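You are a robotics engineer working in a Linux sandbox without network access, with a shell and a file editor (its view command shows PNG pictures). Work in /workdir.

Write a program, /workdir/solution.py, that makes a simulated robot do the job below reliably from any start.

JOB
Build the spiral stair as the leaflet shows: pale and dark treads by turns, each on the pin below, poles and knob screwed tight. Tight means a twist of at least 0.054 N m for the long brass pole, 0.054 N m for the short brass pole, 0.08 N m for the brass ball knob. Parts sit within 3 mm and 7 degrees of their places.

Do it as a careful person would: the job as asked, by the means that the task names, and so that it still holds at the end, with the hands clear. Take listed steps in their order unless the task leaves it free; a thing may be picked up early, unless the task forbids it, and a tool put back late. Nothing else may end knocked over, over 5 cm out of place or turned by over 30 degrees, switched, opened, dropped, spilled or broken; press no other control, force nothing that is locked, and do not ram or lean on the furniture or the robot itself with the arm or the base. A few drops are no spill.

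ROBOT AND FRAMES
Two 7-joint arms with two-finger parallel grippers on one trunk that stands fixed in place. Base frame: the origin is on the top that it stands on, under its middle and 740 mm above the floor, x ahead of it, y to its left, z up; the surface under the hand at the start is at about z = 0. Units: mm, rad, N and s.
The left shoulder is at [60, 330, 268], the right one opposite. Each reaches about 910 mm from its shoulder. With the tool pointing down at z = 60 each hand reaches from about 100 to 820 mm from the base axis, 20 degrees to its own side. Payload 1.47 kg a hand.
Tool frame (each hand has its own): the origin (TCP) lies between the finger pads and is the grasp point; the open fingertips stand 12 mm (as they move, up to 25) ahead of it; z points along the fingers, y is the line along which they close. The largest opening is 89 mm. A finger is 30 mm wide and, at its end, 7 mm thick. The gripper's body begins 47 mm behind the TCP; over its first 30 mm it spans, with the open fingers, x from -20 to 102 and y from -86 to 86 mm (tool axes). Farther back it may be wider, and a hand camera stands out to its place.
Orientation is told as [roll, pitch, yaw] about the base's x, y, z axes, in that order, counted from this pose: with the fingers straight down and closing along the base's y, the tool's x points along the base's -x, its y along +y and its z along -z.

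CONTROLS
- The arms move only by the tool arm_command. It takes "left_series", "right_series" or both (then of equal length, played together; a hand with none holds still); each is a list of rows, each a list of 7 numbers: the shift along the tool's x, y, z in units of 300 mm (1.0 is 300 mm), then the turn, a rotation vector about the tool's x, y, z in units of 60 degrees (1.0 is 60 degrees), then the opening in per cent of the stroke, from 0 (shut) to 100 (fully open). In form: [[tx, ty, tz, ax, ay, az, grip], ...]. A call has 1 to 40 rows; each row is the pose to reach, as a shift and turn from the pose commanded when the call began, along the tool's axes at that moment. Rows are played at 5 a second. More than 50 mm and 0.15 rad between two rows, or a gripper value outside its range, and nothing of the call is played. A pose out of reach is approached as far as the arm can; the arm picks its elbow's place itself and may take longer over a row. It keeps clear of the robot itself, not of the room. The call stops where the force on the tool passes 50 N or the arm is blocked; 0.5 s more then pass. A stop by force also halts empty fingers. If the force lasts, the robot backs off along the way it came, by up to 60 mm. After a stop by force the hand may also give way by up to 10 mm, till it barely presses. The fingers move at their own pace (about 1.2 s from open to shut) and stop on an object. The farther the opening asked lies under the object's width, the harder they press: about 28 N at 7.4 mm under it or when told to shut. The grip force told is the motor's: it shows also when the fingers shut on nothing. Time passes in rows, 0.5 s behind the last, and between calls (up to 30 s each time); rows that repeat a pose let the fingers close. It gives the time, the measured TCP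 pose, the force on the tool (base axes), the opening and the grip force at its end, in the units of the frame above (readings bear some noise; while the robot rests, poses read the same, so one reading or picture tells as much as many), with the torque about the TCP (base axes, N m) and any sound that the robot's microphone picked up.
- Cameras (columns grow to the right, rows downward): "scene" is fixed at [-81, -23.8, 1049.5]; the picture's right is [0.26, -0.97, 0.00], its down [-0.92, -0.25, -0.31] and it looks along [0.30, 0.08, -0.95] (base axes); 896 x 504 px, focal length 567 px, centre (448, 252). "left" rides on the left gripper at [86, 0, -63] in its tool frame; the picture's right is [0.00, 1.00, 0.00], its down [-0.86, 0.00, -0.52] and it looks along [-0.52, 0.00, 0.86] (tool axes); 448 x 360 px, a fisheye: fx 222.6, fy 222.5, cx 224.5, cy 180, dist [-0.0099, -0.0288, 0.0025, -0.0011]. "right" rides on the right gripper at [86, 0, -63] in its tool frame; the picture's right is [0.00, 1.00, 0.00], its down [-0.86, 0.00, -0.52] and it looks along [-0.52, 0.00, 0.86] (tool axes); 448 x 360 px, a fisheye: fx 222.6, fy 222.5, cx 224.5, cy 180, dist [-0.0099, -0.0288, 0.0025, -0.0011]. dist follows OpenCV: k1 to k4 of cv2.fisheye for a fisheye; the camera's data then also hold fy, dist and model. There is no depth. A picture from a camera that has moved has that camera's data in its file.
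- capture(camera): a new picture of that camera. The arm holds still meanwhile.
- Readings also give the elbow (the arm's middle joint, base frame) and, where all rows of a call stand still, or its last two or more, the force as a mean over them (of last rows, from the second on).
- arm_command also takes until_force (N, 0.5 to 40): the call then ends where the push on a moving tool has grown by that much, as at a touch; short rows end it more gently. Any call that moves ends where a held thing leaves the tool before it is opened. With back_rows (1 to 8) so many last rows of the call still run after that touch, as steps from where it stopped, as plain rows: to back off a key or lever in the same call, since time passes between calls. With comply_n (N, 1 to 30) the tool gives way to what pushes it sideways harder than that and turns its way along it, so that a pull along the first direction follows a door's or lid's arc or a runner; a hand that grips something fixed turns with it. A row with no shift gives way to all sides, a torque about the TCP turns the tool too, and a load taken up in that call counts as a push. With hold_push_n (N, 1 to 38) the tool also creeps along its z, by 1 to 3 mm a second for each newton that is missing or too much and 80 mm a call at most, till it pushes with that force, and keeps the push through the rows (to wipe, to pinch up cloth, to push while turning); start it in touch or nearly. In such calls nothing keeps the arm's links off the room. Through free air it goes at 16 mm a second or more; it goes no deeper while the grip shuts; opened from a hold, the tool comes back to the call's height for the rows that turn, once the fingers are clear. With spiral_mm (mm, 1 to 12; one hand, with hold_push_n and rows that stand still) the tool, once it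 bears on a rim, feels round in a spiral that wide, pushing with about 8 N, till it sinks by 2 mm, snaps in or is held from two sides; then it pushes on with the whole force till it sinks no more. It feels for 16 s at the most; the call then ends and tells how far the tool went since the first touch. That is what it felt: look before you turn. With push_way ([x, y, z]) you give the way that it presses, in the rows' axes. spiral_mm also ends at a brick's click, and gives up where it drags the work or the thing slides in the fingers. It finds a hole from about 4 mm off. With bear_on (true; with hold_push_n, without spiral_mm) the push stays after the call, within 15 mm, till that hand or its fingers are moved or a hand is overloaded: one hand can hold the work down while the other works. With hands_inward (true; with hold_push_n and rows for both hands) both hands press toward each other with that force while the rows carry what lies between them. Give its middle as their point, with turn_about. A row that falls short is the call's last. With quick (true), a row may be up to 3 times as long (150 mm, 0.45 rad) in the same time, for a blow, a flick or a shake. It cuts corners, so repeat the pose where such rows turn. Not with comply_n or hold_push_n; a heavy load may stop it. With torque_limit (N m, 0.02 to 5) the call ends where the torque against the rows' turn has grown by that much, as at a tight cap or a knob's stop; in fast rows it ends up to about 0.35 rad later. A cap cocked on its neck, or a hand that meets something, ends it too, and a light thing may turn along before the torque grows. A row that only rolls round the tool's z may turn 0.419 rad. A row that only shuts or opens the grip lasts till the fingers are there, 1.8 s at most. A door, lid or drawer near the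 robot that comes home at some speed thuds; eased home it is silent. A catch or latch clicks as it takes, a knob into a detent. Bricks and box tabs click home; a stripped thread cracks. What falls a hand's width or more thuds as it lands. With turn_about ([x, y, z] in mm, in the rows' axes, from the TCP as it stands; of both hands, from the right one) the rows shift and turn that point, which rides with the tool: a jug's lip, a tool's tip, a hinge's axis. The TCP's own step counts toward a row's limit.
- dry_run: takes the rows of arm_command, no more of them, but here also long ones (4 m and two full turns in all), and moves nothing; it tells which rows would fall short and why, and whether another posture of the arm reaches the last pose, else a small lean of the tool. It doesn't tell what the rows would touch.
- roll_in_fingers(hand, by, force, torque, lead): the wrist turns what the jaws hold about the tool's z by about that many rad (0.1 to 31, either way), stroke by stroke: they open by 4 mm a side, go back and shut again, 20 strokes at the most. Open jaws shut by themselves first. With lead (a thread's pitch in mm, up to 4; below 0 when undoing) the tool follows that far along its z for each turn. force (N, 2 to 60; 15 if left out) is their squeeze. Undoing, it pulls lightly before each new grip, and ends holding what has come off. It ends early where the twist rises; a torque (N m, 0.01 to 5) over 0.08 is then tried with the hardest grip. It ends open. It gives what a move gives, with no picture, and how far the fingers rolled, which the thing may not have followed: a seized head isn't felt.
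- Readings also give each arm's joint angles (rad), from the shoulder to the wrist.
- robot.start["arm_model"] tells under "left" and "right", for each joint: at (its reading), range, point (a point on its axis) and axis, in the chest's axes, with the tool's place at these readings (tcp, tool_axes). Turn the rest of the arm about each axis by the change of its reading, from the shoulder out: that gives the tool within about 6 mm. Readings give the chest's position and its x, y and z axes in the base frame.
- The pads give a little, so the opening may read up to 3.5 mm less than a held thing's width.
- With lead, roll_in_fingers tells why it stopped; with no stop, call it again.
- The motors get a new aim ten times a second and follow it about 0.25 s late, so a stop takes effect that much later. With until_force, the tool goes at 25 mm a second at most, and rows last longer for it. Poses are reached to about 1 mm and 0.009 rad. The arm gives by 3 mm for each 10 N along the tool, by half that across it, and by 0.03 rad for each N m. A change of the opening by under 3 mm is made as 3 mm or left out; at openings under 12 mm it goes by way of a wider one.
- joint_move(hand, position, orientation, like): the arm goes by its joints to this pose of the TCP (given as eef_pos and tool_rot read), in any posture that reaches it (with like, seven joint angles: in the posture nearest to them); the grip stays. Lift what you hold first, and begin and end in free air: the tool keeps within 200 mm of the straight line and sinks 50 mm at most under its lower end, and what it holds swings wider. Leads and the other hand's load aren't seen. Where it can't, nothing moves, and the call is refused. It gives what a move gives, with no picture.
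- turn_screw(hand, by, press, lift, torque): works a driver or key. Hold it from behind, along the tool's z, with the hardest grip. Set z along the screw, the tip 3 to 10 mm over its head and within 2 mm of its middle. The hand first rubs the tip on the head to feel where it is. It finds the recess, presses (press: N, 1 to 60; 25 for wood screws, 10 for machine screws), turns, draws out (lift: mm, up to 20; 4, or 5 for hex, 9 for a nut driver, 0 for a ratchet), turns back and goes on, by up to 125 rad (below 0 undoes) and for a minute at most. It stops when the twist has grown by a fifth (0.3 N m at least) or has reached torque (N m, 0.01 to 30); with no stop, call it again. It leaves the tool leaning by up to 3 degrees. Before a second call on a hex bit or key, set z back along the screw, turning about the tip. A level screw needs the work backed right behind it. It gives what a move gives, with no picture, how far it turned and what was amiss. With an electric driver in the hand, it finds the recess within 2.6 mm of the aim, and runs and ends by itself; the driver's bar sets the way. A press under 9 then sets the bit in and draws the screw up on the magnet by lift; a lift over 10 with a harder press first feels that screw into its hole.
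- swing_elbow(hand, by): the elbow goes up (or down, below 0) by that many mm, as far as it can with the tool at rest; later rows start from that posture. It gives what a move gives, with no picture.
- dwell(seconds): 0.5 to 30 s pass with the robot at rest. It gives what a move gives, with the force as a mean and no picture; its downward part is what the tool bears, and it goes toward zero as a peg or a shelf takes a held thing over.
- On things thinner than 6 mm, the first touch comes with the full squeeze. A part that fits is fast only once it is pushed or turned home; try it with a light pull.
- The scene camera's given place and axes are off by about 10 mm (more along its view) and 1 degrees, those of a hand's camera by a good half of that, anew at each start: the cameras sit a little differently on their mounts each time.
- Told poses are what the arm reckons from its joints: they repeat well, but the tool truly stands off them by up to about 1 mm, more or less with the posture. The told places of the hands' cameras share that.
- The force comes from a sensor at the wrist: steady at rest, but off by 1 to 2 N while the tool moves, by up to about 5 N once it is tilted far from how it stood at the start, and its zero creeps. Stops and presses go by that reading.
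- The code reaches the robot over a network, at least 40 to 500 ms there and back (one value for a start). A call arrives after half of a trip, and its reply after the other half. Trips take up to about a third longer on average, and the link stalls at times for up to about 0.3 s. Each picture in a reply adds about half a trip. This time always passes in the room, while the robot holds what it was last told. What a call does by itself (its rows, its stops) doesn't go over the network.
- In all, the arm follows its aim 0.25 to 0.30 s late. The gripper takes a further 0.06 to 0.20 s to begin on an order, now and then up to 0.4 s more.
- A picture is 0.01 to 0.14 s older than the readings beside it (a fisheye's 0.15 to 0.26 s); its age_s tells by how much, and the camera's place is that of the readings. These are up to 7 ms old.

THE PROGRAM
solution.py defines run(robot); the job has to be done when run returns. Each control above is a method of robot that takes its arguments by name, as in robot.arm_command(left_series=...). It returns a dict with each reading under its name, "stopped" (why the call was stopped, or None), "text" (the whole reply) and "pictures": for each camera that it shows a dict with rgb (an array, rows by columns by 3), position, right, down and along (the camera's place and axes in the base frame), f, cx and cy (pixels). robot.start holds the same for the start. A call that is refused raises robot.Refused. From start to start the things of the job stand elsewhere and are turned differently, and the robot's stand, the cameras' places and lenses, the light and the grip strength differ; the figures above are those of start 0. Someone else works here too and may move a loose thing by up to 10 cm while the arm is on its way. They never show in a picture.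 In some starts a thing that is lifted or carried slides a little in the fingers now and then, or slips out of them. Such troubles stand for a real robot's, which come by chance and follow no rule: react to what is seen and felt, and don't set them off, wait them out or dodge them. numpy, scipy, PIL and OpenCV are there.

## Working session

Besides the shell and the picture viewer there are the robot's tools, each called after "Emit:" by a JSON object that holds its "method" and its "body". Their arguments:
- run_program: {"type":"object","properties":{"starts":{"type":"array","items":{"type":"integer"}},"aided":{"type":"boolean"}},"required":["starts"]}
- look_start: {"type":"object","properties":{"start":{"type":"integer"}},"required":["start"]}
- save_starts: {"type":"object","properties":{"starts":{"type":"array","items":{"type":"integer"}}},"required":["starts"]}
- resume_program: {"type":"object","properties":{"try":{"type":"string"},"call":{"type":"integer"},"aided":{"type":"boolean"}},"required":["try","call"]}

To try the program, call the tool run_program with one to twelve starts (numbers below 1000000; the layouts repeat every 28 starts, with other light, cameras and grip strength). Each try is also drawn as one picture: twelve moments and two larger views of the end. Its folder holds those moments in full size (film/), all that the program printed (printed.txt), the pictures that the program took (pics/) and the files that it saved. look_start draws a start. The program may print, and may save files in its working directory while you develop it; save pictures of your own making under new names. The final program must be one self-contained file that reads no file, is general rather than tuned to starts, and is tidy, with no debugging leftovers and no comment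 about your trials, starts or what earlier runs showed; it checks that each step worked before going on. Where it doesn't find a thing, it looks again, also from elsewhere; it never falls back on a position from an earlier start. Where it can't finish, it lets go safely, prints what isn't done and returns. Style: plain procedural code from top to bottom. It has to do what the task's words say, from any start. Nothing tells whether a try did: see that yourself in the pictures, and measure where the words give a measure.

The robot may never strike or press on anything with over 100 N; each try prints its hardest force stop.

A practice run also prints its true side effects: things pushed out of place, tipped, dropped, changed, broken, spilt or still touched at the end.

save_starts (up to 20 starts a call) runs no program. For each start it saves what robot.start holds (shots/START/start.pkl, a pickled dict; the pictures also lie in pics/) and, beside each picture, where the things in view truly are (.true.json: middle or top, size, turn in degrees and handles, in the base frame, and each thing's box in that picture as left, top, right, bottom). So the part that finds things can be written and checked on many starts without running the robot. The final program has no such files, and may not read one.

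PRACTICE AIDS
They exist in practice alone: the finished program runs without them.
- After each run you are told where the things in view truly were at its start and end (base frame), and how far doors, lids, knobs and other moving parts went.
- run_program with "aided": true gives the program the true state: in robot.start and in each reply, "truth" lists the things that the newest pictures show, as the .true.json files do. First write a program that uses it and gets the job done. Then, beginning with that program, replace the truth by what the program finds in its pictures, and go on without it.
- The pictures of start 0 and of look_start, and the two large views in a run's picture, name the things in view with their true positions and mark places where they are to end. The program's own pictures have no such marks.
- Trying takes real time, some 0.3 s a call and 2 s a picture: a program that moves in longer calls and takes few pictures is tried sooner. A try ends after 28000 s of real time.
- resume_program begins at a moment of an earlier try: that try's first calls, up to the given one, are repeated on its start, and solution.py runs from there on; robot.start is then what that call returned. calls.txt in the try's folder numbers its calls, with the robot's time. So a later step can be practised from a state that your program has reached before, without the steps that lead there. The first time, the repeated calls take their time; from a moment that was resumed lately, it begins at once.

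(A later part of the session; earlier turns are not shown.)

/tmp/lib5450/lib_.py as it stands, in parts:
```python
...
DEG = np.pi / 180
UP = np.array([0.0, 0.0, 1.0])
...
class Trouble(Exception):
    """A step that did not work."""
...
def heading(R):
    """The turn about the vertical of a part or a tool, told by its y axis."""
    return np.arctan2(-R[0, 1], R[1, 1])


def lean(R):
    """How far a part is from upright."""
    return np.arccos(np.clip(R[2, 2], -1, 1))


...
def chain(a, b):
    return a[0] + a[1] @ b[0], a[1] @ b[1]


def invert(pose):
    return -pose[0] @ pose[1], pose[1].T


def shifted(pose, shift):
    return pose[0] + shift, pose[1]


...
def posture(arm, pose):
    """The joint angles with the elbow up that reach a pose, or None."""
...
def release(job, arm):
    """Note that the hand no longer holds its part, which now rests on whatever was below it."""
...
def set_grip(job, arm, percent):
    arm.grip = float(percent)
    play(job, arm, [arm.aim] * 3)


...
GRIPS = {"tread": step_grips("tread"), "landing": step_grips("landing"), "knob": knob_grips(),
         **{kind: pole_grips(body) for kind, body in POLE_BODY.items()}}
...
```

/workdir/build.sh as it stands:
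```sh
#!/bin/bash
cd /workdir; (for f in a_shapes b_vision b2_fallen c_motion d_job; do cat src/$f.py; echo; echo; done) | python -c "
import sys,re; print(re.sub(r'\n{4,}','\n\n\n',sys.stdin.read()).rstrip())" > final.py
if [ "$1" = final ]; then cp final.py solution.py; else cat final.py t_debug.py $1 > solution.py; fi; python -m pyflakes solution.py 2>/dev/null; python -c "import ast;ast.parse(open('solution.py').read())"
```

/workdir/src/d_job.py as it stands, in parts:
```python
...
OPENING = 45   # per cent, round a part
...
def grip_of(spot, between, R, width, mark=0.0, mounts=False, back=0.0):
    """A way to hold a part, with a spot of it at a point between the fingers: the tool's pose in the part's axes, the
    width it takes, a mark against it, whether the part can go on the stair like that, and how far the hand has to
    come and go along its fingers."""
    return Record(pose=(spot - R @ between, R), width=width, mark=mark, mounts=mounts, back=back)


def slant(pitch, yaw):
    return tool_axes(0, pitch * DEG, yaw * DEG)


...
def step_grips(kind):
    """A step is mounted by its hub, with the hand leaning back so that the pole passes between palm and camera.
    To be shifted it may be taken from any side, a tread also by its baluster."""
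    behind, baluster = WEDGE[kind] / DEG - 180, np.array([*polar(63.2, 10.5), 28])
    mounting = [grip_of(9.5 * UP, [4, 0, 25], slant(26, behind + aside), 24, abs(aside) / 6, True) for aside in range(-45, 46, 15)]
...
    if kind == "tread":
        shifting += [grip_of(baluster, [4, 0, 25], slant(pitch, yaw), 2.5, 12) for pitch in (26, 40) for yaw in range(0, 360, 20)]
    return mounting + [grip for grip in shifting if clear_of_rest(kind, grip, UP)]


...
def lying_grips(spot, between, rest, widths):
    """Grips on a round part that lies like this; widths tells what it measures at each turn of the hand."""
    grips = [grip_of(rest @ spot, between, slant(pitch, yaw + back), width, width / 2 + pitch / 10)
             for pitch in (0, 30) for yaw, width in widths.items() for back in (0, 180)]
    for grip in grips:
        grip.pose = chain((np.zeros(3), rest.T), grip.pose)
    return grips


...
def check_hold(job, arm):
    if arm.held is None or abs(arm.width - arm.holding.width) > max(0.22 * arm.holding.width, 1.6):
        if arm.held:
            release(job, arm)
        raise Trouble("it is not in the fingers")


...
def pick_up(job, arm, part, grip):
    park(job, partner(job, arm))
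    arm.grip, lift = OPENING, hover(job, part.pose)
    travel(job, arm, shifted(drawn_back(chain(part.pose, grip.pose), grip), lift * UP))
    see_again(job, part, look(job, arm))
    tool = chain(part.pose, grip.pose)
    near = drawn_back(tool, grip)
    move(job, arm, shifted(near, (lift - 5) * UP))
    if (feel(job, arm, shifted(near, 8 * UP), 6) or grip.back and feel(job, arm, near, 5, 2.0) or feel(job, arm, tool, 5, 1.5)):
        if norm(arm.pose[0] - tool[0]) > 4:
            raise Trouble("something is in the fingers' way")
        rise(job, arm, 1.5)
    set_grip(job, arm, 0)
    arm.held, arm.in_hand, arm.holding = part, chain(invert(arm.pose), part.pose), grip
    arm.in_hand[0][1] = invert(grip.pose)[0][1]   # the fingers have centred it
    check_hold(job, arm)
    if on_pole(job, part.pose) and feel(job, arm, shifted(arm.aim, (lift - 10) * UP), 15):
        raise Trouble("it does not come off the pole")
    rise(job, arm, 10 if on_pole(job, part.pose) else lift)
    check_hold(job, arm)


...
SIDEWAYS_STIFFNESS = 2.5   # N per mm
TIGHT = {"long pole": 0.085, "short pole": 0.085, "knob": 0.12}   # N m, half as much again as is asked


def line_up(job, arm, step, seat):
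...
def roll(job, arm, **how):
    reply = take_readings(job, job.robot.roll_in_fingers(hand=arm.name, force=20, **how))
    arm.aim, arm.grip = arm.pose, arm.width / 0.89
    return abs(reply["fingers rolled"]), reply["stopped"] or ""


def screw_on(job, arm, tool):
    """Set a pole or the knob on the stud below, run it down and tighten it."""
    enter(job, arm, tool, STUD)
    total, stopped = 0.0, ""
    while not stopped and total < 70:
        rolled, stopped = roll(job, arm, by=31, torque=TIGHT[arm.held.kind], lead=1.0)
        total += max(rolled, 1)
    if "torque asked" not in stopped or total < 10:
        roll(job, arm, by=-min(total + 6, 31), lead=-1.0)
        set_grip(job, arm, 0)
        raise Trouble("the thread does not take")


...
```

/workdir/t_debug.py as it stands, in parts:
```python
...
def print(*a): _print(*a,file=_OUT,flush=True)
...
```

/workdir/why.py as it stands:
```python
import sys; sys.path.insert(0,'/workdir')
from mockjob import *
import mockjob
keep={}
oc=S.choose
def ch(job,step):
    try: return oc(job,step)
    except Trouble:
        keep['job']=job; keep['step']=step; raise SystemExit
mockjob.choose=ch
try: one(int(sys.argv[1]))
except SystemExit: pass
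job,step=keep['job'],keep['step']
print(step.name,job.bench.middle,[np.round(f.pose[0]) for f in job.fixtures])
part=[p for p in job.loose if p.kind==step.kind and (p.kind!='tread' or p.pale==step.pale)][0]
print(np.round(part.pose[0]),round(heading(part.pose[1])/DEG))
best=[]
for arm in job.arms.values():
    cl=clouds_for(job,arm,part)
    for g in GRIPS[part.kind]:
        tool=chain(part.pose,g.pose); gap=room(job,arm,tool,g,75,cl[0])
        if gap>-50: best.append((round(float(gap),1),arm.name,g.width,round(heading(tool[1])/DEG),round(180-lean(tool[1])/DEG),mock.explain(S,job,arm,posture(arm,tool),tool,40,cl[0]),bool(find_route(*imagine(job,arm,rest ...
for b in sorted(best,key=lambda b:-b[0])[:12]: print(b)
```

```bash
cd /workdir; cat >> why.py <<'E'
if len(sys.argv)>2:
    arm=job.arms[sys.argv[2]]
    for g in GRIPS[part.kind]:
        tool=chain(part.pose,g.pose)
        if tool[1][2,2]<-.5:
            print(round(heading(tool[1])/DEG),round(180-lean(tool[1])/DEG),g.width,[None if q is None else np.round(q,2).tolist() for q in (posture(arm,shifted(tool,75*UP)),posture(arm,tool))])
E
python why.py 13 left
```

```text
knob [275. -30.] [array([360., 315.,  10.])]
[226. 346.  19.] 179
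(-26.9, 'right', 31, -91, 30, {'hand_cloud': -26, 'arm_cloud': 13, 'box0': 11, 'box1': 1}, False)
-1 33 24 [[-3.15, -2.71, 0.0, 3.24, 0.24, 3.19, 0.22], None]
-1 28 24 [None, [2.2, -1.44, 0.0, 3.61, 2.73, -1.29, 2.36]]
-1 23 24 [None, [0.85, -0.86, 0.0, 3.37, 2.43, -0.46, 1.45]]
-6 56 24 [None, None]
-1 51 24 [[-3.35, -3.03, 0.0, 3.53, 0.46, 3.55, 0.28], None]
4 56 24 [[-2.41, -1.74, 0.0, 3.45, 0.46, 2.31, 1.21], [-1.94, -0.4, 0.0, 3.38, 0.81, 1.08, 0.78]]
179 0 24 [[-0.11, -1.36, 0.0, 3.21, 0.0, 1.29, -0.12], [-0.11, -1.1, 0.0, 3.37, 0.0, 0.87, -0.12]]
-1 0 24 [[-0.11, -1.36, 0.0, 3.21, 0.0, 1.29, 3.02], [-0.11, -1.09, 0.0, 3.37, 0.0, 0.87, 3.02]]
-166 0 24 [[-0.11, -1.36, 0.0, 3.21, 0.0, 1.29, 0.14], [-0.11, -1.1, 0.0, 3.37, 0.0, 0.87, 0.14]]
14 0 24 [[-0.11, -1.36, 0.0, 3.21, 0.0, 1.29, -3.0], [-0.11, -1.09, 0.0, 3.37, 0.0, 0.87, -3.0]]
164 0 24 [[-0.11, -1.36, 0.0, 3.21, 0.0, 1.29, -0.38], [-0.11, -1.09, 0.0, 3.37, 0.0, 0.87, -0.38]]
-16 0 24 [[-0.11, -1.36, 0.0, 3.21, 0.0, 1.29, 2.76], [-0.11, -1.09, 0.0, 3.37, 0.0, 0.87, 2.76]]
-91 0 31 [[-0.11, -1.36, 0.0, 3.21, 0.0, 1.29, 1.45], [-0.11, -1.1, 0.0, 3.37, 0.0, 0.87, 1.45]]
89 0 31 [[-0.11, -1.36, 0.0, 3.21, 0.0, 1.29, -1.69], [-0.11, -1.09, 0.0, 3.37, 0.0, 0.87, -1.69]]
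179 30 24 [None, [2.19, -1.62, 0.0, 3.64, 2.71, -1.45, -0.85]]
-1 30 24 [[-0.05, -0.44, 0.0, 2.81, -0.03, 1.29, 3.09], [-0.06, -0.17, 0.0, 2.87, -0.04, 0.96, 3.11]]
-166 30 24 [None, [-0.48, -1.06, 0.0, 3.37, -2.79, -0.34, 2.61]]
14 30 24 [[-0.17, -0.44, 0.0, 2.81, 0.04, 1.29, -3.08], [-0.16, -0.17, 0.0, 2.87, 0.05, 0.96, -3.1]]
164 30 24 [[-2.82, -2.75, 0.0, 3.29, 0.84, 3.11, -2.26], None]
-16 30 24 [[0.06, -0.46, 0.0, 2.82, -0.11, 1.29, 2.99], [0.05, -0.19, 0.0, 2.89, -0.14, 0.96, 3.03]]
-91 30 31 [[0.63, -0.96, 0.0, 3.12, -0.44, 1.32, 2.36], [0.52, -0.56, 0.0, 3.19, -0.6, 0.88, 2.55]]
89 30 31 [[-0.74, -0.79, 0.0, 3.04, 0.39, 1.29, -2.51], [-0.66, -0.43, 0.0, 3.11, 0.53, 0.88, -2.67]]
```

```bash
cd /workdir; cat > sub.py <<'E'
def sub(p,*pairs):
    p='/workdir/'+p; s=open(p).read()
    for a,b in zip(pairs[::2],pairs[1::2]):
        assert s.count(a)==1,(p,a,s.count(a)); s=s.replace(a,b)
    open(p,'w').write(s)
E
python - <<'E'
from sub import sub
sub('src/d_job.py',
"""    shifting = [grip_of(height * UP, [x, 0, 25], slant(pitch, behind + aside), 24, pitch / 10 + height - 8.5)
                for height, x, pitch in ((8.5, 0, 0), (10.5, -4, 22), (11.5, 0, 0), (11.5, -4, 40)) for aside in range(0, 360, 20)]
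""","""    stances = ((8.5, 0, 0), (10.5, -4, 22), (11.5, -4, 40), (11.5, 0, 0), (12.5, -6, 22), (12.5, -8, 40))   # the last ones: by the mat's edge
    shifting = [grip_of(height * UP, [x, 0, 25], slant(pitch, behind + aside), 24, pitch / 10 + height - 8.5)
                for height, x, pitch in stances for aside in range(0, 360, 20)]
""",
"""width, width / 2 + pitch / 10)
             for pitch in (0, 30) for yaw""","""width, width / 2 + abs(pitch - 5) / 10)
             for pitch in (0, 30, -30) for yaw""")
E
for k in 0 1 2; do (KS=$k python mockjob.py 13 | cut -c1-200) ; done & python mockjob.py 18 20 22 24 26; wait
```

```text
18 24s 526 l0 r-15 r15 l15 r-30 l0 r0>l-30 r0 l0 l0>r-15 l120>l0 l45 r-20>r0 r0 l81>l53>l0(11s)
20 13s 498 l0 r-15 r15 l15 r-45 l0 l0 l0 l0 r40>l-30 r0 l0>r0 l120>l0 r0>r15 l58>l0
22 8s 441 l0 l30 l0 l0 r-30 l0 r0 l0 l0 l0 r15 l0 r120>r0 r0 l58>l0
13 60s 544 l0 r-30 l45 l0 l30 l0 l100>l-15 r15 l0 l-160>r0 l0>l0 r0>r0 l120>l0 r-45 l110>r58>l0(43s)
24 23s 497 l0 r-15 r15 l0 l0 l0 l0>l-15 r45 l0 l30 r0>l-45 r80>l-45 r100>r0 r-15 l52>l53>l0(11s)
26 11s 467 l0 r-15 l15 l15 r-30 l0 l0 r0 l0 l0 r45 l0>l0 r0>l-15 r0 l53>l0
13 23s 540 l0 r-30 l45 l0 l30 l0 l100>l-15 r15 l0 l-160>r0 l0>l0 r0>r0 l120>l0 r-45 l110>l53>l0(7s)
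13 54s 544 l0 r-30 l45 l0 l30 l0 l100>l-15 r15 l0 l-160>r0 l0>l0 r0>r0 l120>l0 r-45 l111>r58>l0(37s)
```

```bash
cd /workdir; python - <<'E'
from sub import sub
sub('src/d_job.py',
'''    if arm.held is None or abs(arm.width - arm.holding.width) > max(0.22 * arm.holding.width, 1.6):
        if arm.held:
            release(job, arm)
        raise Trouble("it is not in the fingers")
''','''    if arm.width < 1.2:
        raise Trouble(f"the {release(job, arm).kind} is no longer in the fingers")
''',
'''    set_grip(job, arm, 0)
    arm.held, arm.in_hand, arm.holding = part, chain(invert(arm.pose), part.pose), grip
    arm.in_hand[0][1] = invert(grip.pose)[0][1]   # the fingers have centred it
    check_hold(job, arm)
''','''    set_grip(job, arm, 0)
    if abs(arm.width - grip.width) > max(0.22 * grip.width, 1.6):
        set_grip(job, arm, OPENING)
        raise Trouble("the fingers did not close on it as they should")
    arm.held, arm.in_hand, arm.holding = part, chain(invert(arm.pose), part.pose), grip
    arm.in_hand[0][1] = invert(grip.pose)[0][1]   # the fingers have centred it
''',
'''TIGHT = {"long pole": 0.085, "short pole": 0.085, "knob": 0.12}   # N m, half as much again as is asked
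''','''TIGHT = {"long pole": 0.085, "short pole": 0.085, "knob": 0.12}   # N m, half as much again as is asked
THREAD = {"long pole": 6 * np.pi, "short pole": 6 * np.pi, "knob": 12 * np.pi}   # the turn that runs it down
''',
'''    while not stopped and total < 70:''','''    while not stopped and total < THREAD[arm.held.kind] + 20:''',
'''    if "torque asked" not in stopped or total < 10:
        roll(job, arm, by=-min(total + 6, 31), lead=-1.0)
''','''    if "torque asked" not in stopped or total < 0.7 * THREAD[arm.held.kind]:
        roll(job, arm, by=-min(total + 6, 31), lead=-1.0)
''')
E
./build.sh
```

```text
(no output)
```

Emit:
{"method": "run_program", "body": {"starts": [31,32,34,35,37,38,40,41,44,45,46,47], "aided": true}}

```text
start 31: the program ran to its end; ended at 1239 s after 541 calls; force stops 0; side effects: none; picture: runs/028_start31/film.png
truly, at the start (base frame, mm): pale maple tread middle [256.0, -322.0, 42.0], turned -15.0 degrees; dark walnut tread middle [256.0, 78.0, 42.0], turned -15.0 degrees; pale maple tread middle [361.0, -222.0, 42.0], turned -15.0 degrees; dark walnut tread middle [503.0, 228.0, 42.0], turned 96.0 degrees; pale maple tread middle [466.0, 78.0, 42.0], turned -15.0 degrees; dark walnut tread middle [180.0, -157.0, 39.0], turned 176.0 degrees; pale maple tread middle [256.0, 178.0, 42.0], turned -15.0 degrees; dark walnut tread middle [361.0, -322.0, 42.0], turned -15.0 degrees; pale maple tread middle [478.0, -185.0, 42.0], turned -76.0 degrees; dark walnut tread middle [364.0, 175.0, 42.0], turned -152.0 degrees; pale maple tread middle [361.0, 78.0, 42.0], turned -15.0 degrees; railed landing middle [499.0, -417.0, 45.0], turned -22.0 degrees; long brass pole middle [438.0, 265.0, 74.0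], turned 90.0 degrees; short brass pole middle [382.0, 265.0, 58.0], turned 90.0 degrees; brass ball knob middle [319.0, 293.0, 21.0], turned 113.0 degrees; stair leaflet middle [639.0, -80.0, 133.0], turned -90.0 degrees
truly, at the end (base frame, mm): pale maple tread middle [324.0, -47.0, 240.0], turned 62.0 degrees; dark walnut tread middle [308.0, -107.0, 122.0], turned -149.0 degrees; pale maple tread middle [297.0, -63.0, 71.0], turned 120.0 degrees; dark walnut tread middle [340.0, -51.0, 223.0], turned 32.0 degrees; pale maple tread middle [352.0, -95.0, 172.0], turned -59.0 degrees; dark walnut tread middle [292.0, -79.0, 88.0], turned 150.0 degrees; pale maple tread middle [352.0, -63.0, 206.0], turned 1.0 degrees; dark walnut tread middle [341.0, -107.0, 156.0], turned -89.0 degrees; pale maple tread middle [297.0, -95.0, 105.0], turned -180.0 degrees; dark walnut tread middle [356.0, -79.0, 189.0], turned -29.0 degrees; pale maple tread middle [325.0, -112.0, 139.0], turned -119.0 degrees; railed landing middle [295.0, -52.0, 259.0], turned 92.0 degrees; short brass pole middle [324.0, -80.0, 206.0], turned 84.0 degrees; brass ball knob middle [324.0, -80.0, 261.0], turned -175.0 degrees; teal t-shirt middle [304.0, 445.0, 34.0], its own corners (two of the hem, then the upper outer ends) [[373.0, 445.0, 2.0], [316.0, 445.0, 1.0], [275.0, 539.0, 1.0], [363.0, 363.0, 5.0]], the middle of its top edge [213.0, 450.0, 2.0], 21% lying open; yellow duster middle [384.0, -595.0, 16.0], its own corners [[398.0, -623.0, 1.0], [309.0, -589.0, 1.0], [391.0, -646.0, 21.0], [520.0, -630.0, 1.0]], 28% lying open
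END calls 541 real 1328 left 0

start 32: the program ran to its end; ended at 1311 s after 536 calls; force stops 0; side effects: none; picture: runs/028_start32/film.png
truly, at the start (base frame, mm): pale maple tread middle [217.0, -322.0, 42.0], turned 86.0 degrees; dark walnut tread middle [256.0, 78.0, 42.0], turned -15.0 degrees; pale maple tread middle [349.0, -217.0, 42.0], turned -100.0 degrees; dark walnut tread middle [514.0, 222.0, 42.0], turned -62.0 degrees; pale maple tread middle [461.0, 7.0, 42.0], turned 79.0 degrees; dark walnut tread middle [256.0, -222.0, 42.0], turned -15.0 degrees; pale maple tread middle [256.0, 178.0, 42.0], turned -15.0 degrees; dark walnut tread middle [361.0, -322.0, 42.0], turned -15.0 degrees; pale maple tread middle [460.0, -199.0, 42.0], turned 70.0 degrees; dark walnut tread middle [361.0, 178.0, 42.0], turned -15.0 degrees; pale maple tread middle [361.0, 78.0, 42.0], turned -15.0 degrees; railed landing middle [505.0, -376.0, 45.0], turned -52.0 degrees; long brass pole middle [438.0, 265.0, 74.0], turned 90.0 degrees; short brass pole middle [382.0, 265.0, 58.0], turned 90.0 degrees; brass ball knob middle [283.0, 309.0, 21.0], turned -155.0 degrees; stair leaflet middle [643.0, -92.0, 133.0], turned -89.0 degrees
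truly, at the end (base frame, mm): pale maple tread middle [352.0, -62.0, 206.0], turned 3.0 degrees; dark walnut tread middle [293.0, -79.0, 88.0], turned 150.0 degrees; pale maple tread middle [323.0, -47.0, 240.0], turned 64.0 degrees; dark walnut tread middle [309.0, -107.0, 122.0], turned -148.0 degrees; pale maple tread middle [297.0, -63.0, 71.0], turned 120.0 degrees; dark walnut tread middle [341.0, -106.0, 156.0], turned -88.0 degrees; pale maple tread middle [352.0, -94.0, 172.0], turned -58.0 degrees; dark walnut tread middle [339.0, -50.0, 223.0], turned 33.0 degrees; pale maple tread middle [325.0, -111.0, 139.0], turned -118.0 degrees; dark walnut tread middle [357.0, -78.0, 189.0], turned -27.0 degrees; pale maple tread middle [297.0, -95.0, 105.0], turned -179.0 degrees; railed landing middle [294.0, -52.0, 259.0], turned 94.0 degrees; short brass pole middle [324.0, -79.0, 206.0], turned 90.0 degrees; brass ball knob middle [324.0, -79.0, 261.0], turned 158.0 degrees; teal t-shirt middle [303.0, 445.0, 34.0], its own corners (two of the hem, then the upper outer ends) [[372.0, 445.0, 2.0], [316.0, 445.0, 1.0], [275.0, 539.0, 1.0], [362.0, 363.0, 5.0]], the middle of its top edge [212.0, 450.0, 2.0], 21% lying open; yellow duster middle [384.0, -595.0, 16.0], its own corners [[398.0, -622.0, 1.0], [309.0, -589.0, 1.0], [392.0, -646.0, 21.0], [520.0, -630.0, 1.0]], 28% lying open
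END calls 536 real 1451 left 0

start 34: the program ran to its end; ended at 1972 s after 887 calls; force stops 0; side effects: none; picture: runs/028_start34/film.png
truly, at the start (base frame, mm): pale maple tread middle [155.0, -214.0, 32.0], turned 83.0 degrees; dark walnut tread middle [256.0, 178.0, 42.0], turned -15.0 degrees; pale maple tread middle [361.0, -122.0, 42.0], turned -15.0 degrees; dark walnut tread middle [482.0, 283.0, 42.0], turned 174.0 degrees; pale maple tread middle [491.0, 70.0, 42.0], turned 93.0 degrees; dark walnut tread middle [174.0, -65.0, 38.0], turned 175.0 degrees; pale maple tread middle [256.0, 278.0, 42.0], turned -15.0 degrees; dark walnut tread middle [326.0, -229.0, 42.0], turned -59.0 degrees; pale maple tread middle [470.0, -62.0, 42.0], turned 42.0 degrees; dark walnut tread middle [361.0, 278.0, 42.0], turned -15.0 degrees; pale maple tread middle [362.0, 167.0, 42.0], turned -3.0 degrees; railed landing middle [440.0, -252.0, 45.0], turned -175.0 degrees; long brass pole middle [438.0, 365.0, 74.0], turned 90.0 degrees; short brass pole middle [382.0, 365.0, 58.0], turned 90.0 degrees; brass ball knob middle [274.0, 352.0, 21.0], turned -123.0 degrees; stair leaflet middle [639.0, 20.0, 133.0], turned -90.0 degrees
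truly, at the end (base frame, mm): pale maple tread middle [325.0, 53.0, 240.0], turned 62.0 degrees; dark walnut tread middle [293.0, 21.0, 88.0], turned 150.0 degrees; pale maple tread middle [325.0, -11.0, 139.0], turned -118.0 degrees; dark walnut tread middle [342.0, -7.0, 156.0], turned -88.0 degrees; pale maple tread middle [353.0, 5.0, 172.0], turned -58.0 degrees; dark walnut tread middle [357.0, 21.0, 189.0], turned -28.0 degrees; pale maple tread middle [353.0, 37.0, 206.0], turned 2.0 degrees; dark walnut tread middle [309.0, -7.0, 122.0], turned -149.0 degrees; pale maple tread middle [298.0, 37.0, 71.0], turned 120.0 degrees; dark walnut tread middle [341.0, 49.0, 223.0], turned 32.0 degrees; pale maple tread middle [298.0, 5.0, 105.0], turned -179.0 degrees; railed landing middle [296.0, 49.0, 259.0], turned 92.0 degrees; short brass pole middle [325.0, 21.0, 206.0], turned 84.0 degrees; brass ball knob middle [325.0, 21.0, 261.0], turned -132.0 degrees; teal t-shirt middle [304.0, 545.0, 34.0], its own corners (two of the hem, then the upper outer ends) [[373.0, 545.0, 2.0], [316.0, 545.0, 1.0], [275.0, 639.0, 1.0], [363.0, 463.0, 5.0]], the middle of its top edge [213.0, 550.0, 2.0], 21% lying open; yellow duster middle [384.0, -495.0, 16.0], its own corners [[398.0, -523.0, 1.0], [309.0, -489.0, 1.0], [391.0, -546.0, 21.0], [520.0, -530.0, 1.0]], 28% lying open
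END calls 887 real 2196 left 0

start 35: the program ran to its end; ended at 1664 s after 696 calls; force stops 0; side effects: none; picture: runs/028_start35/film.png
truly, at the start (base frame, mm): pale maple tread middle [231.0, -290.0, 42.0], turned 107.0 degrees; dark walnut tread middle [256.0, 128.0, 42.0], turned -15.0 degrees; pale maple tread middle [361.0, -172.0, 42.0], turned -15.0 degrees; dark walnut tread middle [487.0, 251.0, 42.0], turned -95.0 degrees; pale maple tread middle [465.0, 57.0, 42.0], turned 13.0 degrees; dark walnut tread middle [156.0, -108.0, 32.0], turned 69.0 degrees; pale maple tread middle [249.0, 256.0, 42.0], turned 67.0 degrees; dark walnut tread middle [361.0, -272.0, 42.0], turned -15.0 degrees; pale maple tread middle [466.0, -172.0, 42.0], turned -15.0 degrees; dark walnut tread middle [389.0, 266.0, 42.0], turned -179.0 degrees; pale maple tread middle [361.0, 128.0, 42.0], turned -15.0 degrees; railed landing middle [474.0, -274.0, 45.0], turned -35.0 degrees; long brass pole middle [438.0, 315.0, 74.0], turned 90.0 degrees; short brass pole middle [382.0, 315.0, 58.0], turned 90.0 degrees; brass ball knob middle [272.0, 343.0, 21.0], turned -53.0 degrees; stair leaflet middle [639.0, -30.0, 133.0], turned -90.0 degrees
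truly, at the end (base frame, mm): pale maple tread middle [351.0, -14.0, 206.0], turned 2.0 degrees; dark walnut tread middle [291.0, -30.0, 88.0], turned 150.0 degrees; pale maple tread middle [295.0, -47.0, 105.0], turned -180.0 degrees; dark walnut tread middle [307.0, -58.0, 122.0], turned -149.0 degrees; pale maple tread middle [323.0, 1.0, 240.0], turned 62.0 degrees; dark walnut tread middle [340.0, -58.0, 156.0], turned -88.0 degrees; pale maple tread middle [351.0, -47.0, 172.0], turned -58.0 degrees; dark walnut tread middle [355.0, -31.0, 189.0], turned -28.0 degrees; pale maple tread middle [296.0, -15.0, 71.0], turned 119.0 degrees; dark walnut tread middle [339.0, -3.0, 223.0], turned 32.0 degrees; pale maple tread middle [323.0, -63.0, 139.0], turned -119.0 degrees; railed landing middle [293.0, -3.0, 259.0], turned 92.0 degrees; short brass pole middle [323.0, -31.0, 206.0], turned 84.0 degrees; brass ball knob middle [323.0, -31.0, 261.0], turned 173.0 degrees; teal t-shirt middle [304.0, 495.0, 34.0], its own corners (two of the hem, then the upper outer ends) [[373.0, 495.0, 2.0], [316.0, 495.0, 1.0], [275.0, 589.0, 1.0], [363.0, 413.0, 5.0]], the middle of its top edge [213.0, 500.0, 2.0], 21% lying open; yellow duster middle [384.0, -545.0, 16.0], its own corners [[398.0, -573.0, 1.0], [309.0, -539.0, 1.0], [391.0, -596.0, 21.0], [520.0, -580.0, 1.0]], 28% lying open
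END calls 696 real 1607 left 0

start 37: the program ran to its end; ended at 1438 s after 613 calls; force stops 0; side effects: none; picture: runs/028_start37/film.png
truly, at the start (base frame, mm): pale maple tread middle [254.0, -353.0, 42.0], turned -174.0 degrees; dark walnut tread middle [153.0, 18.0, 32.0], turned 53.0 degrees; pale maple tread middle [361.0, -222.0, 42.0], turned -15.0 degrees; dark walnut tread middle [466.0, 178.0, 42.0], turned -15.0 degrees; pale maple tread middle [479.0, -31.0, 42.0], turned 81.0 degrees; dark walnut tread middle [156.0, -186.0, 32.0], turned 55.0 degrees; pale maple tread middle [256.0, 178.0, 42.0], turned -15.0 degrees; dark walnut tread middle [361.0, -322.0, 42.0], turned -15.0 degrees; pale maple tread middle [458.0, -166.0, 42.0], turned 101.0 degrees; dark walnut tread middle [361.0, 178.0, 42.0], turned -15.0 degrees; pale maple tread middle [361.0, 78.0, 42.0], turned -15.0 degrees; railed landing middle [474.0, -323.0, 45.0], turned -35.0 degrees; long brass pole middle [438.0, 265.0, 74.0], turned 90.0 degrees; short brass pole middle [382.0, 265.0, 58.0], turned 90.0 degrees; brass ball knob middle [269.0, 260.0, 21.0], turned -8.0 degrees; stair leaflet middle [644.0, -80.0, 133.0], turned -91.0 degrees
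truly, at the end (base frame, mm): pale maple tread middle [352.0, -63.0, 206.0], turned 1.0 degrees; dark walnut tread middle [293.0, -79.0, 88.0], turned 150.0 degrees; pale maple tread middle [297.0, -63.0, 71.0], turned 119.0 degrees; dark walnut tread middle [341.0, -51.0, 223.0], turned 31.0 degrees; pale maple tread middle [325.0, -111.0, 139.0], turned -119.0 degrees; dark walnut tread middle [309.0, -107.0, 122.0], turned -149.0 degrees; pale maple tread middle [325.0, -47.0, 240.0], turned 61.0 degrees; dark walnut tread middle [341.0, -107.0, 156.0], turned -89.0 degrees; pale maple tread middle [352.0, -95.0, 172.0], turned -59.0 degrees; dark walnut tread middle [357.0, -79.0, 189.0], turned -29.0 degrees; pale maple tread middle [297.0, -95.0, 105.0], turned -180.0 degrees; railed landing middle [295.0, -51.0, 259.0], turned 91.0 degrees; short brass pole middle [325.0, -79.0, 206.0], turned 84.0 degrees; brass ball knob middle [325.0, -79.0, 261.0], turned -167.0 degrees; teal t-shirt middle [303.0, 445.0, 34.0], its own corners (two of the hem, then the upper outer ends) [[372.0, 445.0, 2.0], [316.0, 445.0, 1.0], [275.0, 539.0, 1.0], [362.0, 363.0, 5.0]], the middle of its top edge [212.0, 450.0, 2.0], 21% lying open; yellow duster middle [384.0, -595.0, 16.0], its own corners [[398.0, -622.0, 1.0], [309.0, -589.0, 1.0], [392.0, -646.0, 21.0], [520.0, -630.0, 1.0]], 28% lying open
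END calls 613 real 1502 left 0

start 38: the program ran to its end; ended at 1671 s after 810 calls; force stops 0; side effects: none; picture: runs/028_start38/film.png
truly, at the start (base frame, mm): pale maple tread middle [256.0, -222.0, 42.0], turned -15.0 degrees; dark walnut tread middle [256.0, 178.0, 42.0], turned -15.0 degrees; pale maple tread middle [361.0, -122.0, 42.0], turned -15.0 degrees; dark walnut tread middle [466.0, 278.0, 42.0], turned -15.0 degrees; pale maple tread middle [466.0, 178.0, 42.0], turned -15.0 degrees; dark walnut tread middle [213.0, -124.0, 42.0], turned 23.0 degrees; pale maple tread middle [267.0, 273.0, 42.0], turned 92.0 degrees; dark walnut tread middle [361.0, -222.0, 42.0], turned -15.0 degrees; pale maple tread middle [477.0, -51.0, 42.0], turned 59.0 degrees; dark walnut tread middle [361.0, 278.0, 42.0], turned -15.0 degrees; pale maple tread middle [361.0, 178.0, 42.0], turned -15.0 degrees; railed landing middle [468.0, -208.0, 45.0], turned -90.0 degrees; long brass pole middle [438.0, 365.0, 74.0], turned 90.0 degrees; short brass pole middle [382.0, 365.0, 58.0], turned 90.0 degrees; brass ball knob middle [313.0, 382.0, 21.0], turned -113.0 degrees; teal t-shirt middle [304.0, 545.0, 34.0], its own corners (two of the hem, then the upper outer ends) [[373.0, 545.0, 2.0], [316.0, 545.0, 1.0], [275.0, 639.0, 1.0], [363.0, 463.0, 5.0]], the middle of its top edge [213.0, 550.0, 2.0], 21% lying open
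truly, at the end (base frame, mm): pale maple tread middle [324.0, 53.0, 240.0], turned 62.0 degrees; dark walnut tread middle [292.0, 21.0, 88.0], turned 150.0 degrees; pale maple tread middle [297.0, 37.0, 71.0], turned 120.0 degrees; dark walnut tread middle [340.0, 49.0, 223.0], turned 32.0 degrees; pale maple tread middle [352.0, 5.0, 173.0], turned -59.0 degrees; dark walnut tread middle [308.0, -7.0, 122.0], turned -149.0 degrees; pale maple tread middle [352.0, 37.0, 206.0], turned 2.0 degrees; dark walnut tread middle [340.0, -7.0, 156.0], turned -89.0 degrees; pale maple tread middle [324.0, -11.0, 139.0], turned -119.0 degrees; dark walnut tread middle [356.0, 21.0, 189.0], turned -29.0 degrees; pale maple tread middle [297.0, 5.0, 105.0], turned -180.0 degrees; railed landing middle [295.0, 48.0, 259.0], turned 92.0 degrees; short brass pole middle [324.0, 21.0, 206.0], turned 88.0 degrees; brass ball knob middle [324.0, 21.0, 261.0], turned 165.0 degrees; teal t-shirt middle [304.0, 545.0, 34.0], its own corners (two of the hem, then the upper outer ends) [[373.0, 545.0, 2.0], [316.0, 545.0, 1.0], [275.0, 639.0, 1.0], [363.0, 463.0, 5.0]], the middle of its top edge [213.0, 550.0, 2.0], 21% lying open; yellow duster middle [384.0, -495.0, 16.0], its own corners [[398.0, -523.0, 1.0], [309.0, -489.0, 1.0], [391.0, -546.0, 21.0], [520.0, -530.0, 1.0]], 28% lying open
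END calls 810 real 1938 left 0

start 40: the program ran to its end; ended at 2170 s after 978 calls; force stops 0; side effects: none; picture: runs/028_start40/film.png
truly, at the start (base frame, mm): pale maple tread middle [227.0, -333.0, 42.0], turned 23.0 degrees; dark walnut tread middle [256.0, 78.0, 42.0], turned -15.0 degrees; pale maple tread middle [361.0, -222.0, 42.0], turned -15.0 degrees; dark walnut tread middle [466.0, 178.0, 42.0], turned -15.0 degrees; pale maple tread middle [472.0, 2.0, 42.0], turned 146.0 degrees; dark walnut tread middle [252.0, -217.0, 42.0], turned -164.0 degrees; pale maple tread middle [256.0, 178.0, 42.0], turned -15.0 degrees; dark walnut tread middle [361.0, -322.0, 42.0], turned -15.0 degrees; pale maple tread middle [465.0, -132.0, 42.0], turned -122.0 degrees; dark walnut tread middle [361.0, 178.0, 42.0], turned -15.0 degrees; pale maple tread middle [361.0, 78.0, 42.0], turned -15.0 degrees; railed landing middle [471.0, -381.0, 45.0], turned 158.0 degrees; long brass pole middle [438.0, 265.0, 74.0], turned 90.0 degrees; short brass pole middle [382.0, 265.0, 58.0], turned 90.0 degrees; brass ball knob middle [342.0, 251.0, 21.0], turned 111.0 degrees; stair leaflet middle [633.0, -52.0, 133.0], turned -90.0 degrees
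truly, at the end (base frame, mm): pale maple tread middle [324.0, -46.0, 240.0], turned 63.0 degrees; dark walnut tread middle [293.0, -78.0, 88.0], turned 150.0 degrees; pale maple tread middle [297.0, -62.0, 71.0], turned 120.0 degrees; dark walnut tread middle [340.0, -50.0, 223.0], turned 33.0 degrees; pale maple tread middle [352.0, -62.0, 206.0], turned 2.0 degrees; dark walnut tread middle [309.0, -106.0, 122.0], turned -149.0 degrees; pale maple tread middle [352.0, -94.0, 173.0], turned -58.0 degrees; dark walnut tread middle [341.0, -106.0, 156.0], turned -88.0 degrees; pale maple tread middle [325.0, -110.0, 139.0], turned -118.0 degrees; dark walnut tread middle [357.0, -78.0, 189.0], turned -28.0 degrees; pale maple tread middle [297.0, -94.0, 105.0], turned -179.0 degrees; railed landing middle [295.0, -51.0, 259.0], turned 93.0 degrees; short brass pole middle [325.0, -79.0, 206.0], turned 84.0 degrees; brass ball knob middle [325.0, -79.0, 261.0], turned -167.0 degrees; teal t-shirt middle [303.0, 445.0, 34.0], its own corners (two of the hem, then the upper outer ends) [[372.0, 445.0, 2.0], [316.0, 445.0, 1.0], [275.0, 539.0, 1.0], [362.0, 363.0, 5.0]], the middle of its top edge [212.0, 450.0, 2.0], 21% lying open; yellow duster middle [384.0, -595.0, 16.0], its own corners [[398.0, -622.0, 1.0], [309.0, -589.0, 1.0], [392.0, -646.0, 21.0], [520.0, -630.0, 1.0]], 28% lying open
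END calls 978 real 2416 left 0

start 41: the program ran to its end; ended at 1472 s after 653 calls; force stops 0; side effects: none; picture: runs/028_start41/film.png
truly, at the start (base frame, mm): pale maple tread middle [180.0, -282.0, 42.0], turned -135.0 degrees; dark walnut tread middle [117.0, 54.0, 37.0], turned -79.0 degrees; pale maple tread middle [311.0, -172.0, 42.0], turned -15.0 degrees; dark walnut tread middle [416.0, 228.0, 42.0], turned -15.0 degrees; pale maple tread middle [419.0, 115.0, 42.0], turned 99.0 degrees; dark walnut tread middle [114.0, -132.0, 38.0], turned -45.0 degrees; pale maple tread middle [224.0, 166.0, 42.0], turned -88.0 degrees; dark walnut tread middle [311.0, -272.0, 42.0], turned -15.0 degrees; pale maple tread middle [416.0, -172.0, 42.0], turned -15.0 degrees; dark walnut tread middle [311.0, 228.0, 42.0], turned -15.0 degrees; pale maple tread middle [311.0, 128.0, 42.0], turned -15.0 degrees; railed landing middle [424.0, -274.0, 45.0], turned -35.0 degrees; long brass pole middle [388.0, 315.0, 74.0], turned 90.0 degrees; short brass pole middle [332.0, 315.0, 58.0], turned 90.0 degrees; brass ball knob middle [211.0, 346.0, 21.0], turned -138.0 degrees; stair leaflet middle [589.0, -30.0, 133.0], turned -90.0 degrees
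truly, at the end (base frame, mm): pale maple tread middle [302.0, -45.0, 172.0], turned -58.0 degrees; dark walnut tread middle [306.0, -29.0, 189.0], turned -28.0 degrees; pale maple tread middle [247.0, -13.0, 71.0], turned 120.0 degrees; dark walnut tread middle [291.0, -57.0, 156.0], turned -88.0 degrees; pale maple tread middle [275.0, -61.0, 139.0], turned -118.0 degrees; dark walnut tread middle [243.0, -29.0, 88.0], turned 150.0 degrees; pale maple tread middle [274.0, 3.0, 240.0], turned 62.0 degrees; dark walnut tread middle [290.0, -1.0, 223.0], turned 32.0 degrees; pale maple tread middle [247.0, -45.0, 105.0], turned -180.0 degrees; dark walnut tread middle [259.0, -57.0, 122.0], turned -149.0 degrees; pale maple tread middle [302.0, -13.0, 206.0], turned 2.0 degrees; railed landing middle [245.0, -2.0, 259.0], turned 92.0 degrees; short brass pole middle [274.0, -30.0, 206.0], turned 84.0 degrees; brass ball knob middle [274.0, -30.0, 261.0], turned 160.0 degrees; teal t-shirt middle [253.0, 495.0, 34.0], its own corners (two of the hem, then the upper outer ends) [[323.0, 495.0, 2.0], [266.0, 495.0, 1.0], [225.0, 588.0, 1.0], [313.0, 413.0, 5.0]], the middle of its top edge [163.0, 500.0, 2.0], 21% lying open; yellow duster middle [334.0, -545.0, 16.0], its own corners [[348.0, -573.0, 1.0], [259.0, -539.0, 1.0], [341.0, -596.0, 21.0], [470.0, -580.0, 1.0]], 28% lying open
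END calls 653 real 1558 left 0

start 44: the program ran to its end; ended at 1850 s after 822 calls; force stops 0; side effects: none; picture: runs/028_start44/film.png
truly, at the start (base frame, mm): pale maple tread middle [187.0, -332.0, 40.0], turned -101.0 degrees; dark walnut tread middle [256.0, 78.0, 42.0], turned -15.0 degrees; pale maple tread middle [361.0, -222.0, 42.0], turned -15.0 degrees; dark walnut tread middle [466.0, 178.0, 42.0], turned -15.0 degrees; pale maple tread middle [466.0, 78.0, 42.0], turned -15.0 degrees; dark walnut tread middle [176.0, -196.0, 39.0], turned -9.0 degrees; pale maple tread middle [256.0, 178.0, 42.0], turned -15.0 degrees; dark walnut tread middle [361.0, -322.0, 42.0], turned -15.0 degrees; pale maple tread middle [466.0, -222.0, 42.0], turned -15.0 degrees; dark walnut tread middle [361.0, 178.0, 42.0], turned -15.0 degrees; pale maple tread middle [363.0, 57.0, 42.0], turned -96.0 degrees; railed landing middle [511.0, -415.0, 45.0], turned -20.0 degrees; long brass pole middle [438.0, 265.0, 74.0], turned 90.0 degrees; short brass pole middle [382.0, 265.0, 58.0], turned 90.0 degrees; brass ball knob middle [266.0, 300.0, 21.0], turned -87.0 degrees; stair leaflet middle [639.0, -80.0, 133.0], turned -90.0 degrees
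truly, at the end (base frame, mm): pale maple tread middle [183.0, -330.0, 39.0], turned -100.0 degrees; dark walnut tread middle [293.0, -79.0, 88.0], turned 150.0 degrees; pale maple tread middle [298.0, -63.0, 71.0], turned 120.0 degrees; dark walnut tread middle [358.0, -81.0, 190.0], turned -30.0 degrees; pale maple tread middle [324.0, -112.0, 138.0], turned -120.0 degrees; dark walnut tread middle [309.0, -108.0, 121.0], turned -149.0 degrees; pale maple tread middle [354.0, -64.0, 207.0], turned 0.0 degrees; dark walnut tread middle [343.0, -52.0, 224.0], turned 29.0 degrees; pale maple tread middle [353.0, -97.0, 173.0], turned -60.0 degrees; dark walnut tread middle [341.0, -108.0, 155.0], turned -90.0 degrees; pale maple tread middle [297.0, -96.0, 104.0], turned -180.0 degrees; railed landing middle [511.0, -415.0, 45.0], turned -20.0 degrees; short brass pole middle [325.0, -80.0, 206.0], turned 89.0 degrees; brass ball knob middle [266.0, 300.0, 21.0], turned -87.0 degrees; teal t-shirt middle [304.0, 445.0, 34.0], its own corners (two of the hem, then the upper outer ends) [[373.0, 445.0, 2.0], [316.0, 445.0, 1.0], [275.0, 539.0, 1.0], [363.0, 363.0, 5.0]], the middle of its top edge [213.0, 450.0, 2.0], 21% lying open; yellow duster middle [384.0, -595.0, 16.0], its own corners [[398.0, -623.0, 1.0], [309.0, -589.0, 1.0], [391.0, -646.0, 21.0], [520.0, -630.0, 1.0]], 28% lying open
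END calls 822 real 1469 left 3

start 45: the program ran to its end; ended at 1329 s after 587 calls; force stops 0; side effects: none; picture: runs/028_start45/film.png
truly, at the start (base frame, mm): pale maple tread middle [247.0, -344.0, 42.0], turned 173.0 degrees; dark walnut tread middle [256.0, 78.0, 42.0], turned -15.0 degrees; pale maple tread middle [361.0, -222.0, 42.0], turned -15.0 degrees; dark walnut tread middle [466.0, 178.0, 42.0], turned -15.0 degrees; pale maple tread middle [472.0, 47.0, 42.0], turned -93.0 degrees; dark walnut tread middle [152.0, -220.0, 32.0], turned 84.0 degrees; pale maple tread middle [256.0, 178.0, 42.0], turned -15.0 degrees; dark walnut tread middle [361.0, -322.0, 42.0], turned -15.0 degrees; pale maple tread middle [473.0, -216.0, 42.0], turned 171.0 degrees; dark walnut tread middle [361.0, 178.0, 42.0], turned -15.0 degrees; pale maple tread middle [361.0, 78.0, 42.0], turned -15.0 degrees; railed landing middle [508.0, -411.0, 45.0], turned -163.0 degrees; long brass pole middle [438.0, 265.0, 74.0], turned 90.0 degrees; short brass pole middle [382.0, 265.0, 58.0], turned 90.0 degrees; brass ball knob middle [294.0, 338.0, 16.0], turned 86.0 degrees; teal t-shirt middle [303.0, 445.0, 34.0], its own corners (two of the hem, then the upper outer ends) [[372.0, 445.0, 2.0], [316.0, 445.0, 1.0], [275.0, 539.0, 1.0], [362.0, 363.0, 5.0]], the middle of its top edge [212.0, 450.0, 2.0], 21% lying open
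truly, at the end (base frame, mm): pale maple tread middle [353.0, -94.0, 172.0], turned -58.0 degrees; dark walnut tread middle [293.0, -79.0, 88.0], turned 150.0 degrees; pale maple tread middle [297.0, -63.0, 71.0], turned 120.0 degrees; dark walnut tread middle [357.0, -78.0, 189.0], turned -28.0 degrees; pale maple tread middle [325.0, -111.0, 139.0], turned -118.0 degrees; dark walnut tread middle [309.0, -107.0, 122.0], turned -148.0 degrees; pale maple tread middle [352.0, -62.0, 206.0], turned 2.0 degrees; dark walnut tread middle [340.0, -51.0, 223.0], turned 32.0 degrees; pale maple tread middle [324.0, -47.0, 240.0], turned 62.0 degrees; dark walnut tread middle [341.0, -106.0, 156.0], turned -88.0 degrees; pale maple tread middle [297.0, -95.0, 105.0], turned -179.0 degrees; railed landing middle [295.0, -52.0, 259.0], turned 93.0 degrees; short brass pole middle [325.0, -79.0, 206.0], turned 86.0 degrees; brass ball knob middle [325.0, -79.0, 261.0], turned 86.0 degrees; teal t-shirt middle [303.0, 445.0, 34.0], its own corners (two of the hem, then the upper outer ends) [[372.0, 445.0, 2.0], [316.0, 445.0, 1.0], [275.0, 539.0, 1.0], [362.0, 363.0, 5.0]], the middle of its top edge [212.0, 450.0, 2.0], 21% lying open; yellow duster middle [384.0, -595.0, 16.0], its own corners [[398.0, -622.0, 1.0], [309.0, -589.0, 1.0], [392.0, -646.0, 21.0], [520.0, -630.0, 1.0]], 28% lying open
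END calls 587 real 1483 left 0

start 46: the program ran to its end; ended at 2788 s after 1277 calls; force stops 0; side effects: none; picture: runs/028_start46/film.png
truly, at the start (base frame, mm): pale maple tread middle [159.0, -231.0, 32.0], turned 179.0 degrees; dark walnut tread middle [256.0, 178.0, 42.0], turned -15.0 degrees; pale maple tread middle [361.0, -122.0, 42.0], turned -15.0 degrees; dark walnut tread middle [466.0, 278.0, 42.0], turned -15.0 degrees; pale maple tread middle [479.0, 179.0, 42.0], turned 5.0 degrees; dark walnut tread middle [171.0, -118.0, 38.0], turned -47.0 degrees; pale maple tread middle [256.0, 278.0, 42.0], turned -15.0 degrees; dark walnut tread middle [361.0, -222.0, 42.0], turned -15.0 degrees; pale maple tread middle [470.0, -149.0, 42.0], turned -146.0 degrees; dark walnut tread middle [361.0, 278.0, 42.0], turned -15.0 degrees; pale maple tread middle [361.0, 178.0, 42.0], turned -15.0 degrees; railed landing middle [282.0, -330.0, 45.0], turned 179.0 degrees; long brass pole middle [438.0, 365.0, 74.0], turned 90.0 degrees; short brass pole middle [382.0, 365.0, 58.0], turned 90.0 degrees; brass ball knob middle [320.0, 416.0, 21.0], turned 27.0 degrees; stair leaflet middle [639.0, 20.0, 133.0], turned -90.0 degrees
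truly, at the end (base frame, mm): pale maple tread middle [323.0, 55.0, 240.0], turned 64.0 degrees; dark walnut tread middle [293.0, 22.0, 88.0], turned 150.0 degrees; pale maple tread middle [297.0, 38.0, 71.0], turned 120.0 degrees; dark walnut tread middle [357.0, 23.0, 189.0], turned -27.0 degrees; pale maple tread middle [325.0, -10.0, 139.0], turned -118.0 degrees; dark walnut tread middle [341.0, -5.0, 156.0], turned -88.0 degrees; pale maple tread middle [352.0, 39.0, 206.0], turned 3.0 degrees; dark walnut tread middle [309.0, -6.0, 122.0], turned -148.0 degrees; pale maple tread middle [353.0, 7.0, 172.0], turned -58.0 degrees; dark walnut tread middle [339.0, 51.0, 223.0], turned 33.0 degrees; pale maple tread middle [297.0, 6.0, 105.0], turned -179.0 degrees; railed landing middle [294.0, 49.0, 259.0], turned 94.0 degrees; short brass pole middle [325.0, 22.0, 206.0], turned 87.0 degrees; brass ball knob middle [324.0, 22.0, 261.0], turned -171.0 degrees; teal t-shirt middle [304.0, 545.0, 34.0], its own corners (two of the hem, then the upper outer ends) [[373.0, 545.0, 2.0], [316.0, 545.0, 1.0], [275.0, 639.0, 1.0], [363.0, 463.0, 5.0]], the middle of its top edge [213.0, 550.0, 2.0], 21% lying open; yellow duster middle [384.0, -495.0, 16.0], its own corners [[398.0, -523.0, 1.0], [309.0, -489.0, 1.0], [391.0, -546.0, 21.0], [520.0, -530.0, 1.0]], 28% lying open
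END calls 1277 real 2586 left 0

start 47: the program ran to its end; ended at 1962 s after 829 calls; force stops 0; side effects: none; picture: runs/028_start47/film.png
truly, at the start (base frame, mm): pale maple tread middle [167.0, -243.0, 38.0], turned -18.0 degrees; dark walnut tread middle [256.0, 178.0, 42.0], turned -15.0 degrees; pale maple tread middle [361.0, -122.0, 42.0], turned -15.0 degrees; dark walnut tread middle [466.0, 278.0, 42.0], turned -15.0 degrees; pale maple tread middle [466.0, 178.0, 42.0], turned -15.0 degrees; dark walnut tread middle [174.0, -63.0, 38.0], turned 108.0 degrees; pale maple tread middle [256.0, 278.0, 42.0], turned -15.0 degrees; dark walnut tread middle [361.0, -222.0, 42.0], turned -15.0 degrees; pale maple tread middle [463.0, -107.0, 42.0], turned -122.0 degrees; dark walnut tread middle [361.0, 278.0, 42.0], turned -15.0 degrees; pale maple tread middle [361.0, 178.0, 42.0], turned -15.0 degrees; railed landing middle [476.0, -268.0, 45.0], turned 94.0 degrees; long brass pole middle [438.0, 365.0, 74.0], turned 90.0 degrees; short brass pole middle [382.0, 365.0, 58.0], turned 90.0 degrees; brass ball knob middle [337.0, 407.0, 21.0], turned -171.0 degrees; stair leaflet middle [640.0, 86.0, 133.0], turned -89.0 degrees
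truly, at the end (base frame, mm): pale maple tread middle [324.0, 54.0, 240.0], turned 63.0 degrees; dark walnut tread middle [292.0, 22.0, 88.0], turned 150.0 degrees; pale maple tread middle [297.0, 37.0, 71.0], turned 120.0 degrees; dark walnut tread middle [340.0, 50.0, 223.0], turned 32.0 degrees; pale maple tread middle [352.0, 6.0, 172.0], turned -59.0 degrees; dark walnut tread middle [308.0, -6.0, 122.0], turned -149.0 degrees; pale maple tread middle [352.0, 38.0, 206.0], turned 2.0 degrees; dark walnut tread middle [356.0, 22.0, 189.0], turned -28.0 degrees; pale maple tread middle [324.0, -11.0, 139.0], turned -119.0 degrees; dark walnut tread middle [341.0, -6.0, 156.0], turned -89.0 degrees; pale maple tread middle [297.0, 6.0, 105.0], turned -180.0 degrees; railed landing middle [295.0, 49.0, 259.0], turned 93.0 degrees; short brass pole middle [324.0, 21.0, 206.0], turned 87.0 degrees; brass ball knob middle [324.0, 21.0, 261.0], turned 168.0 degrees; teal t-shirt middle [304.0, 545.0, 34.0], its own corners (two of the hem, then the upper outer ends) [[373.0, 545.0, 2.0], [316.0, 545.0, 1.0], [275.0, 639.0, 1.0], [363.0, 463.0, 5.0]], the middle of its top edge [213.0, 550.0, 2.0], 21% lying open; yellow duster middle [384.0, -495.0, 16.0], its own corners [[398.0, -523.0, 1.0], [309.0, -489.0, 1.0], [391.0, -546.0, 21.0], [520.0, -530.0, 1.0]], 28% lying open
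END calls 829 real 1975 left 0
```

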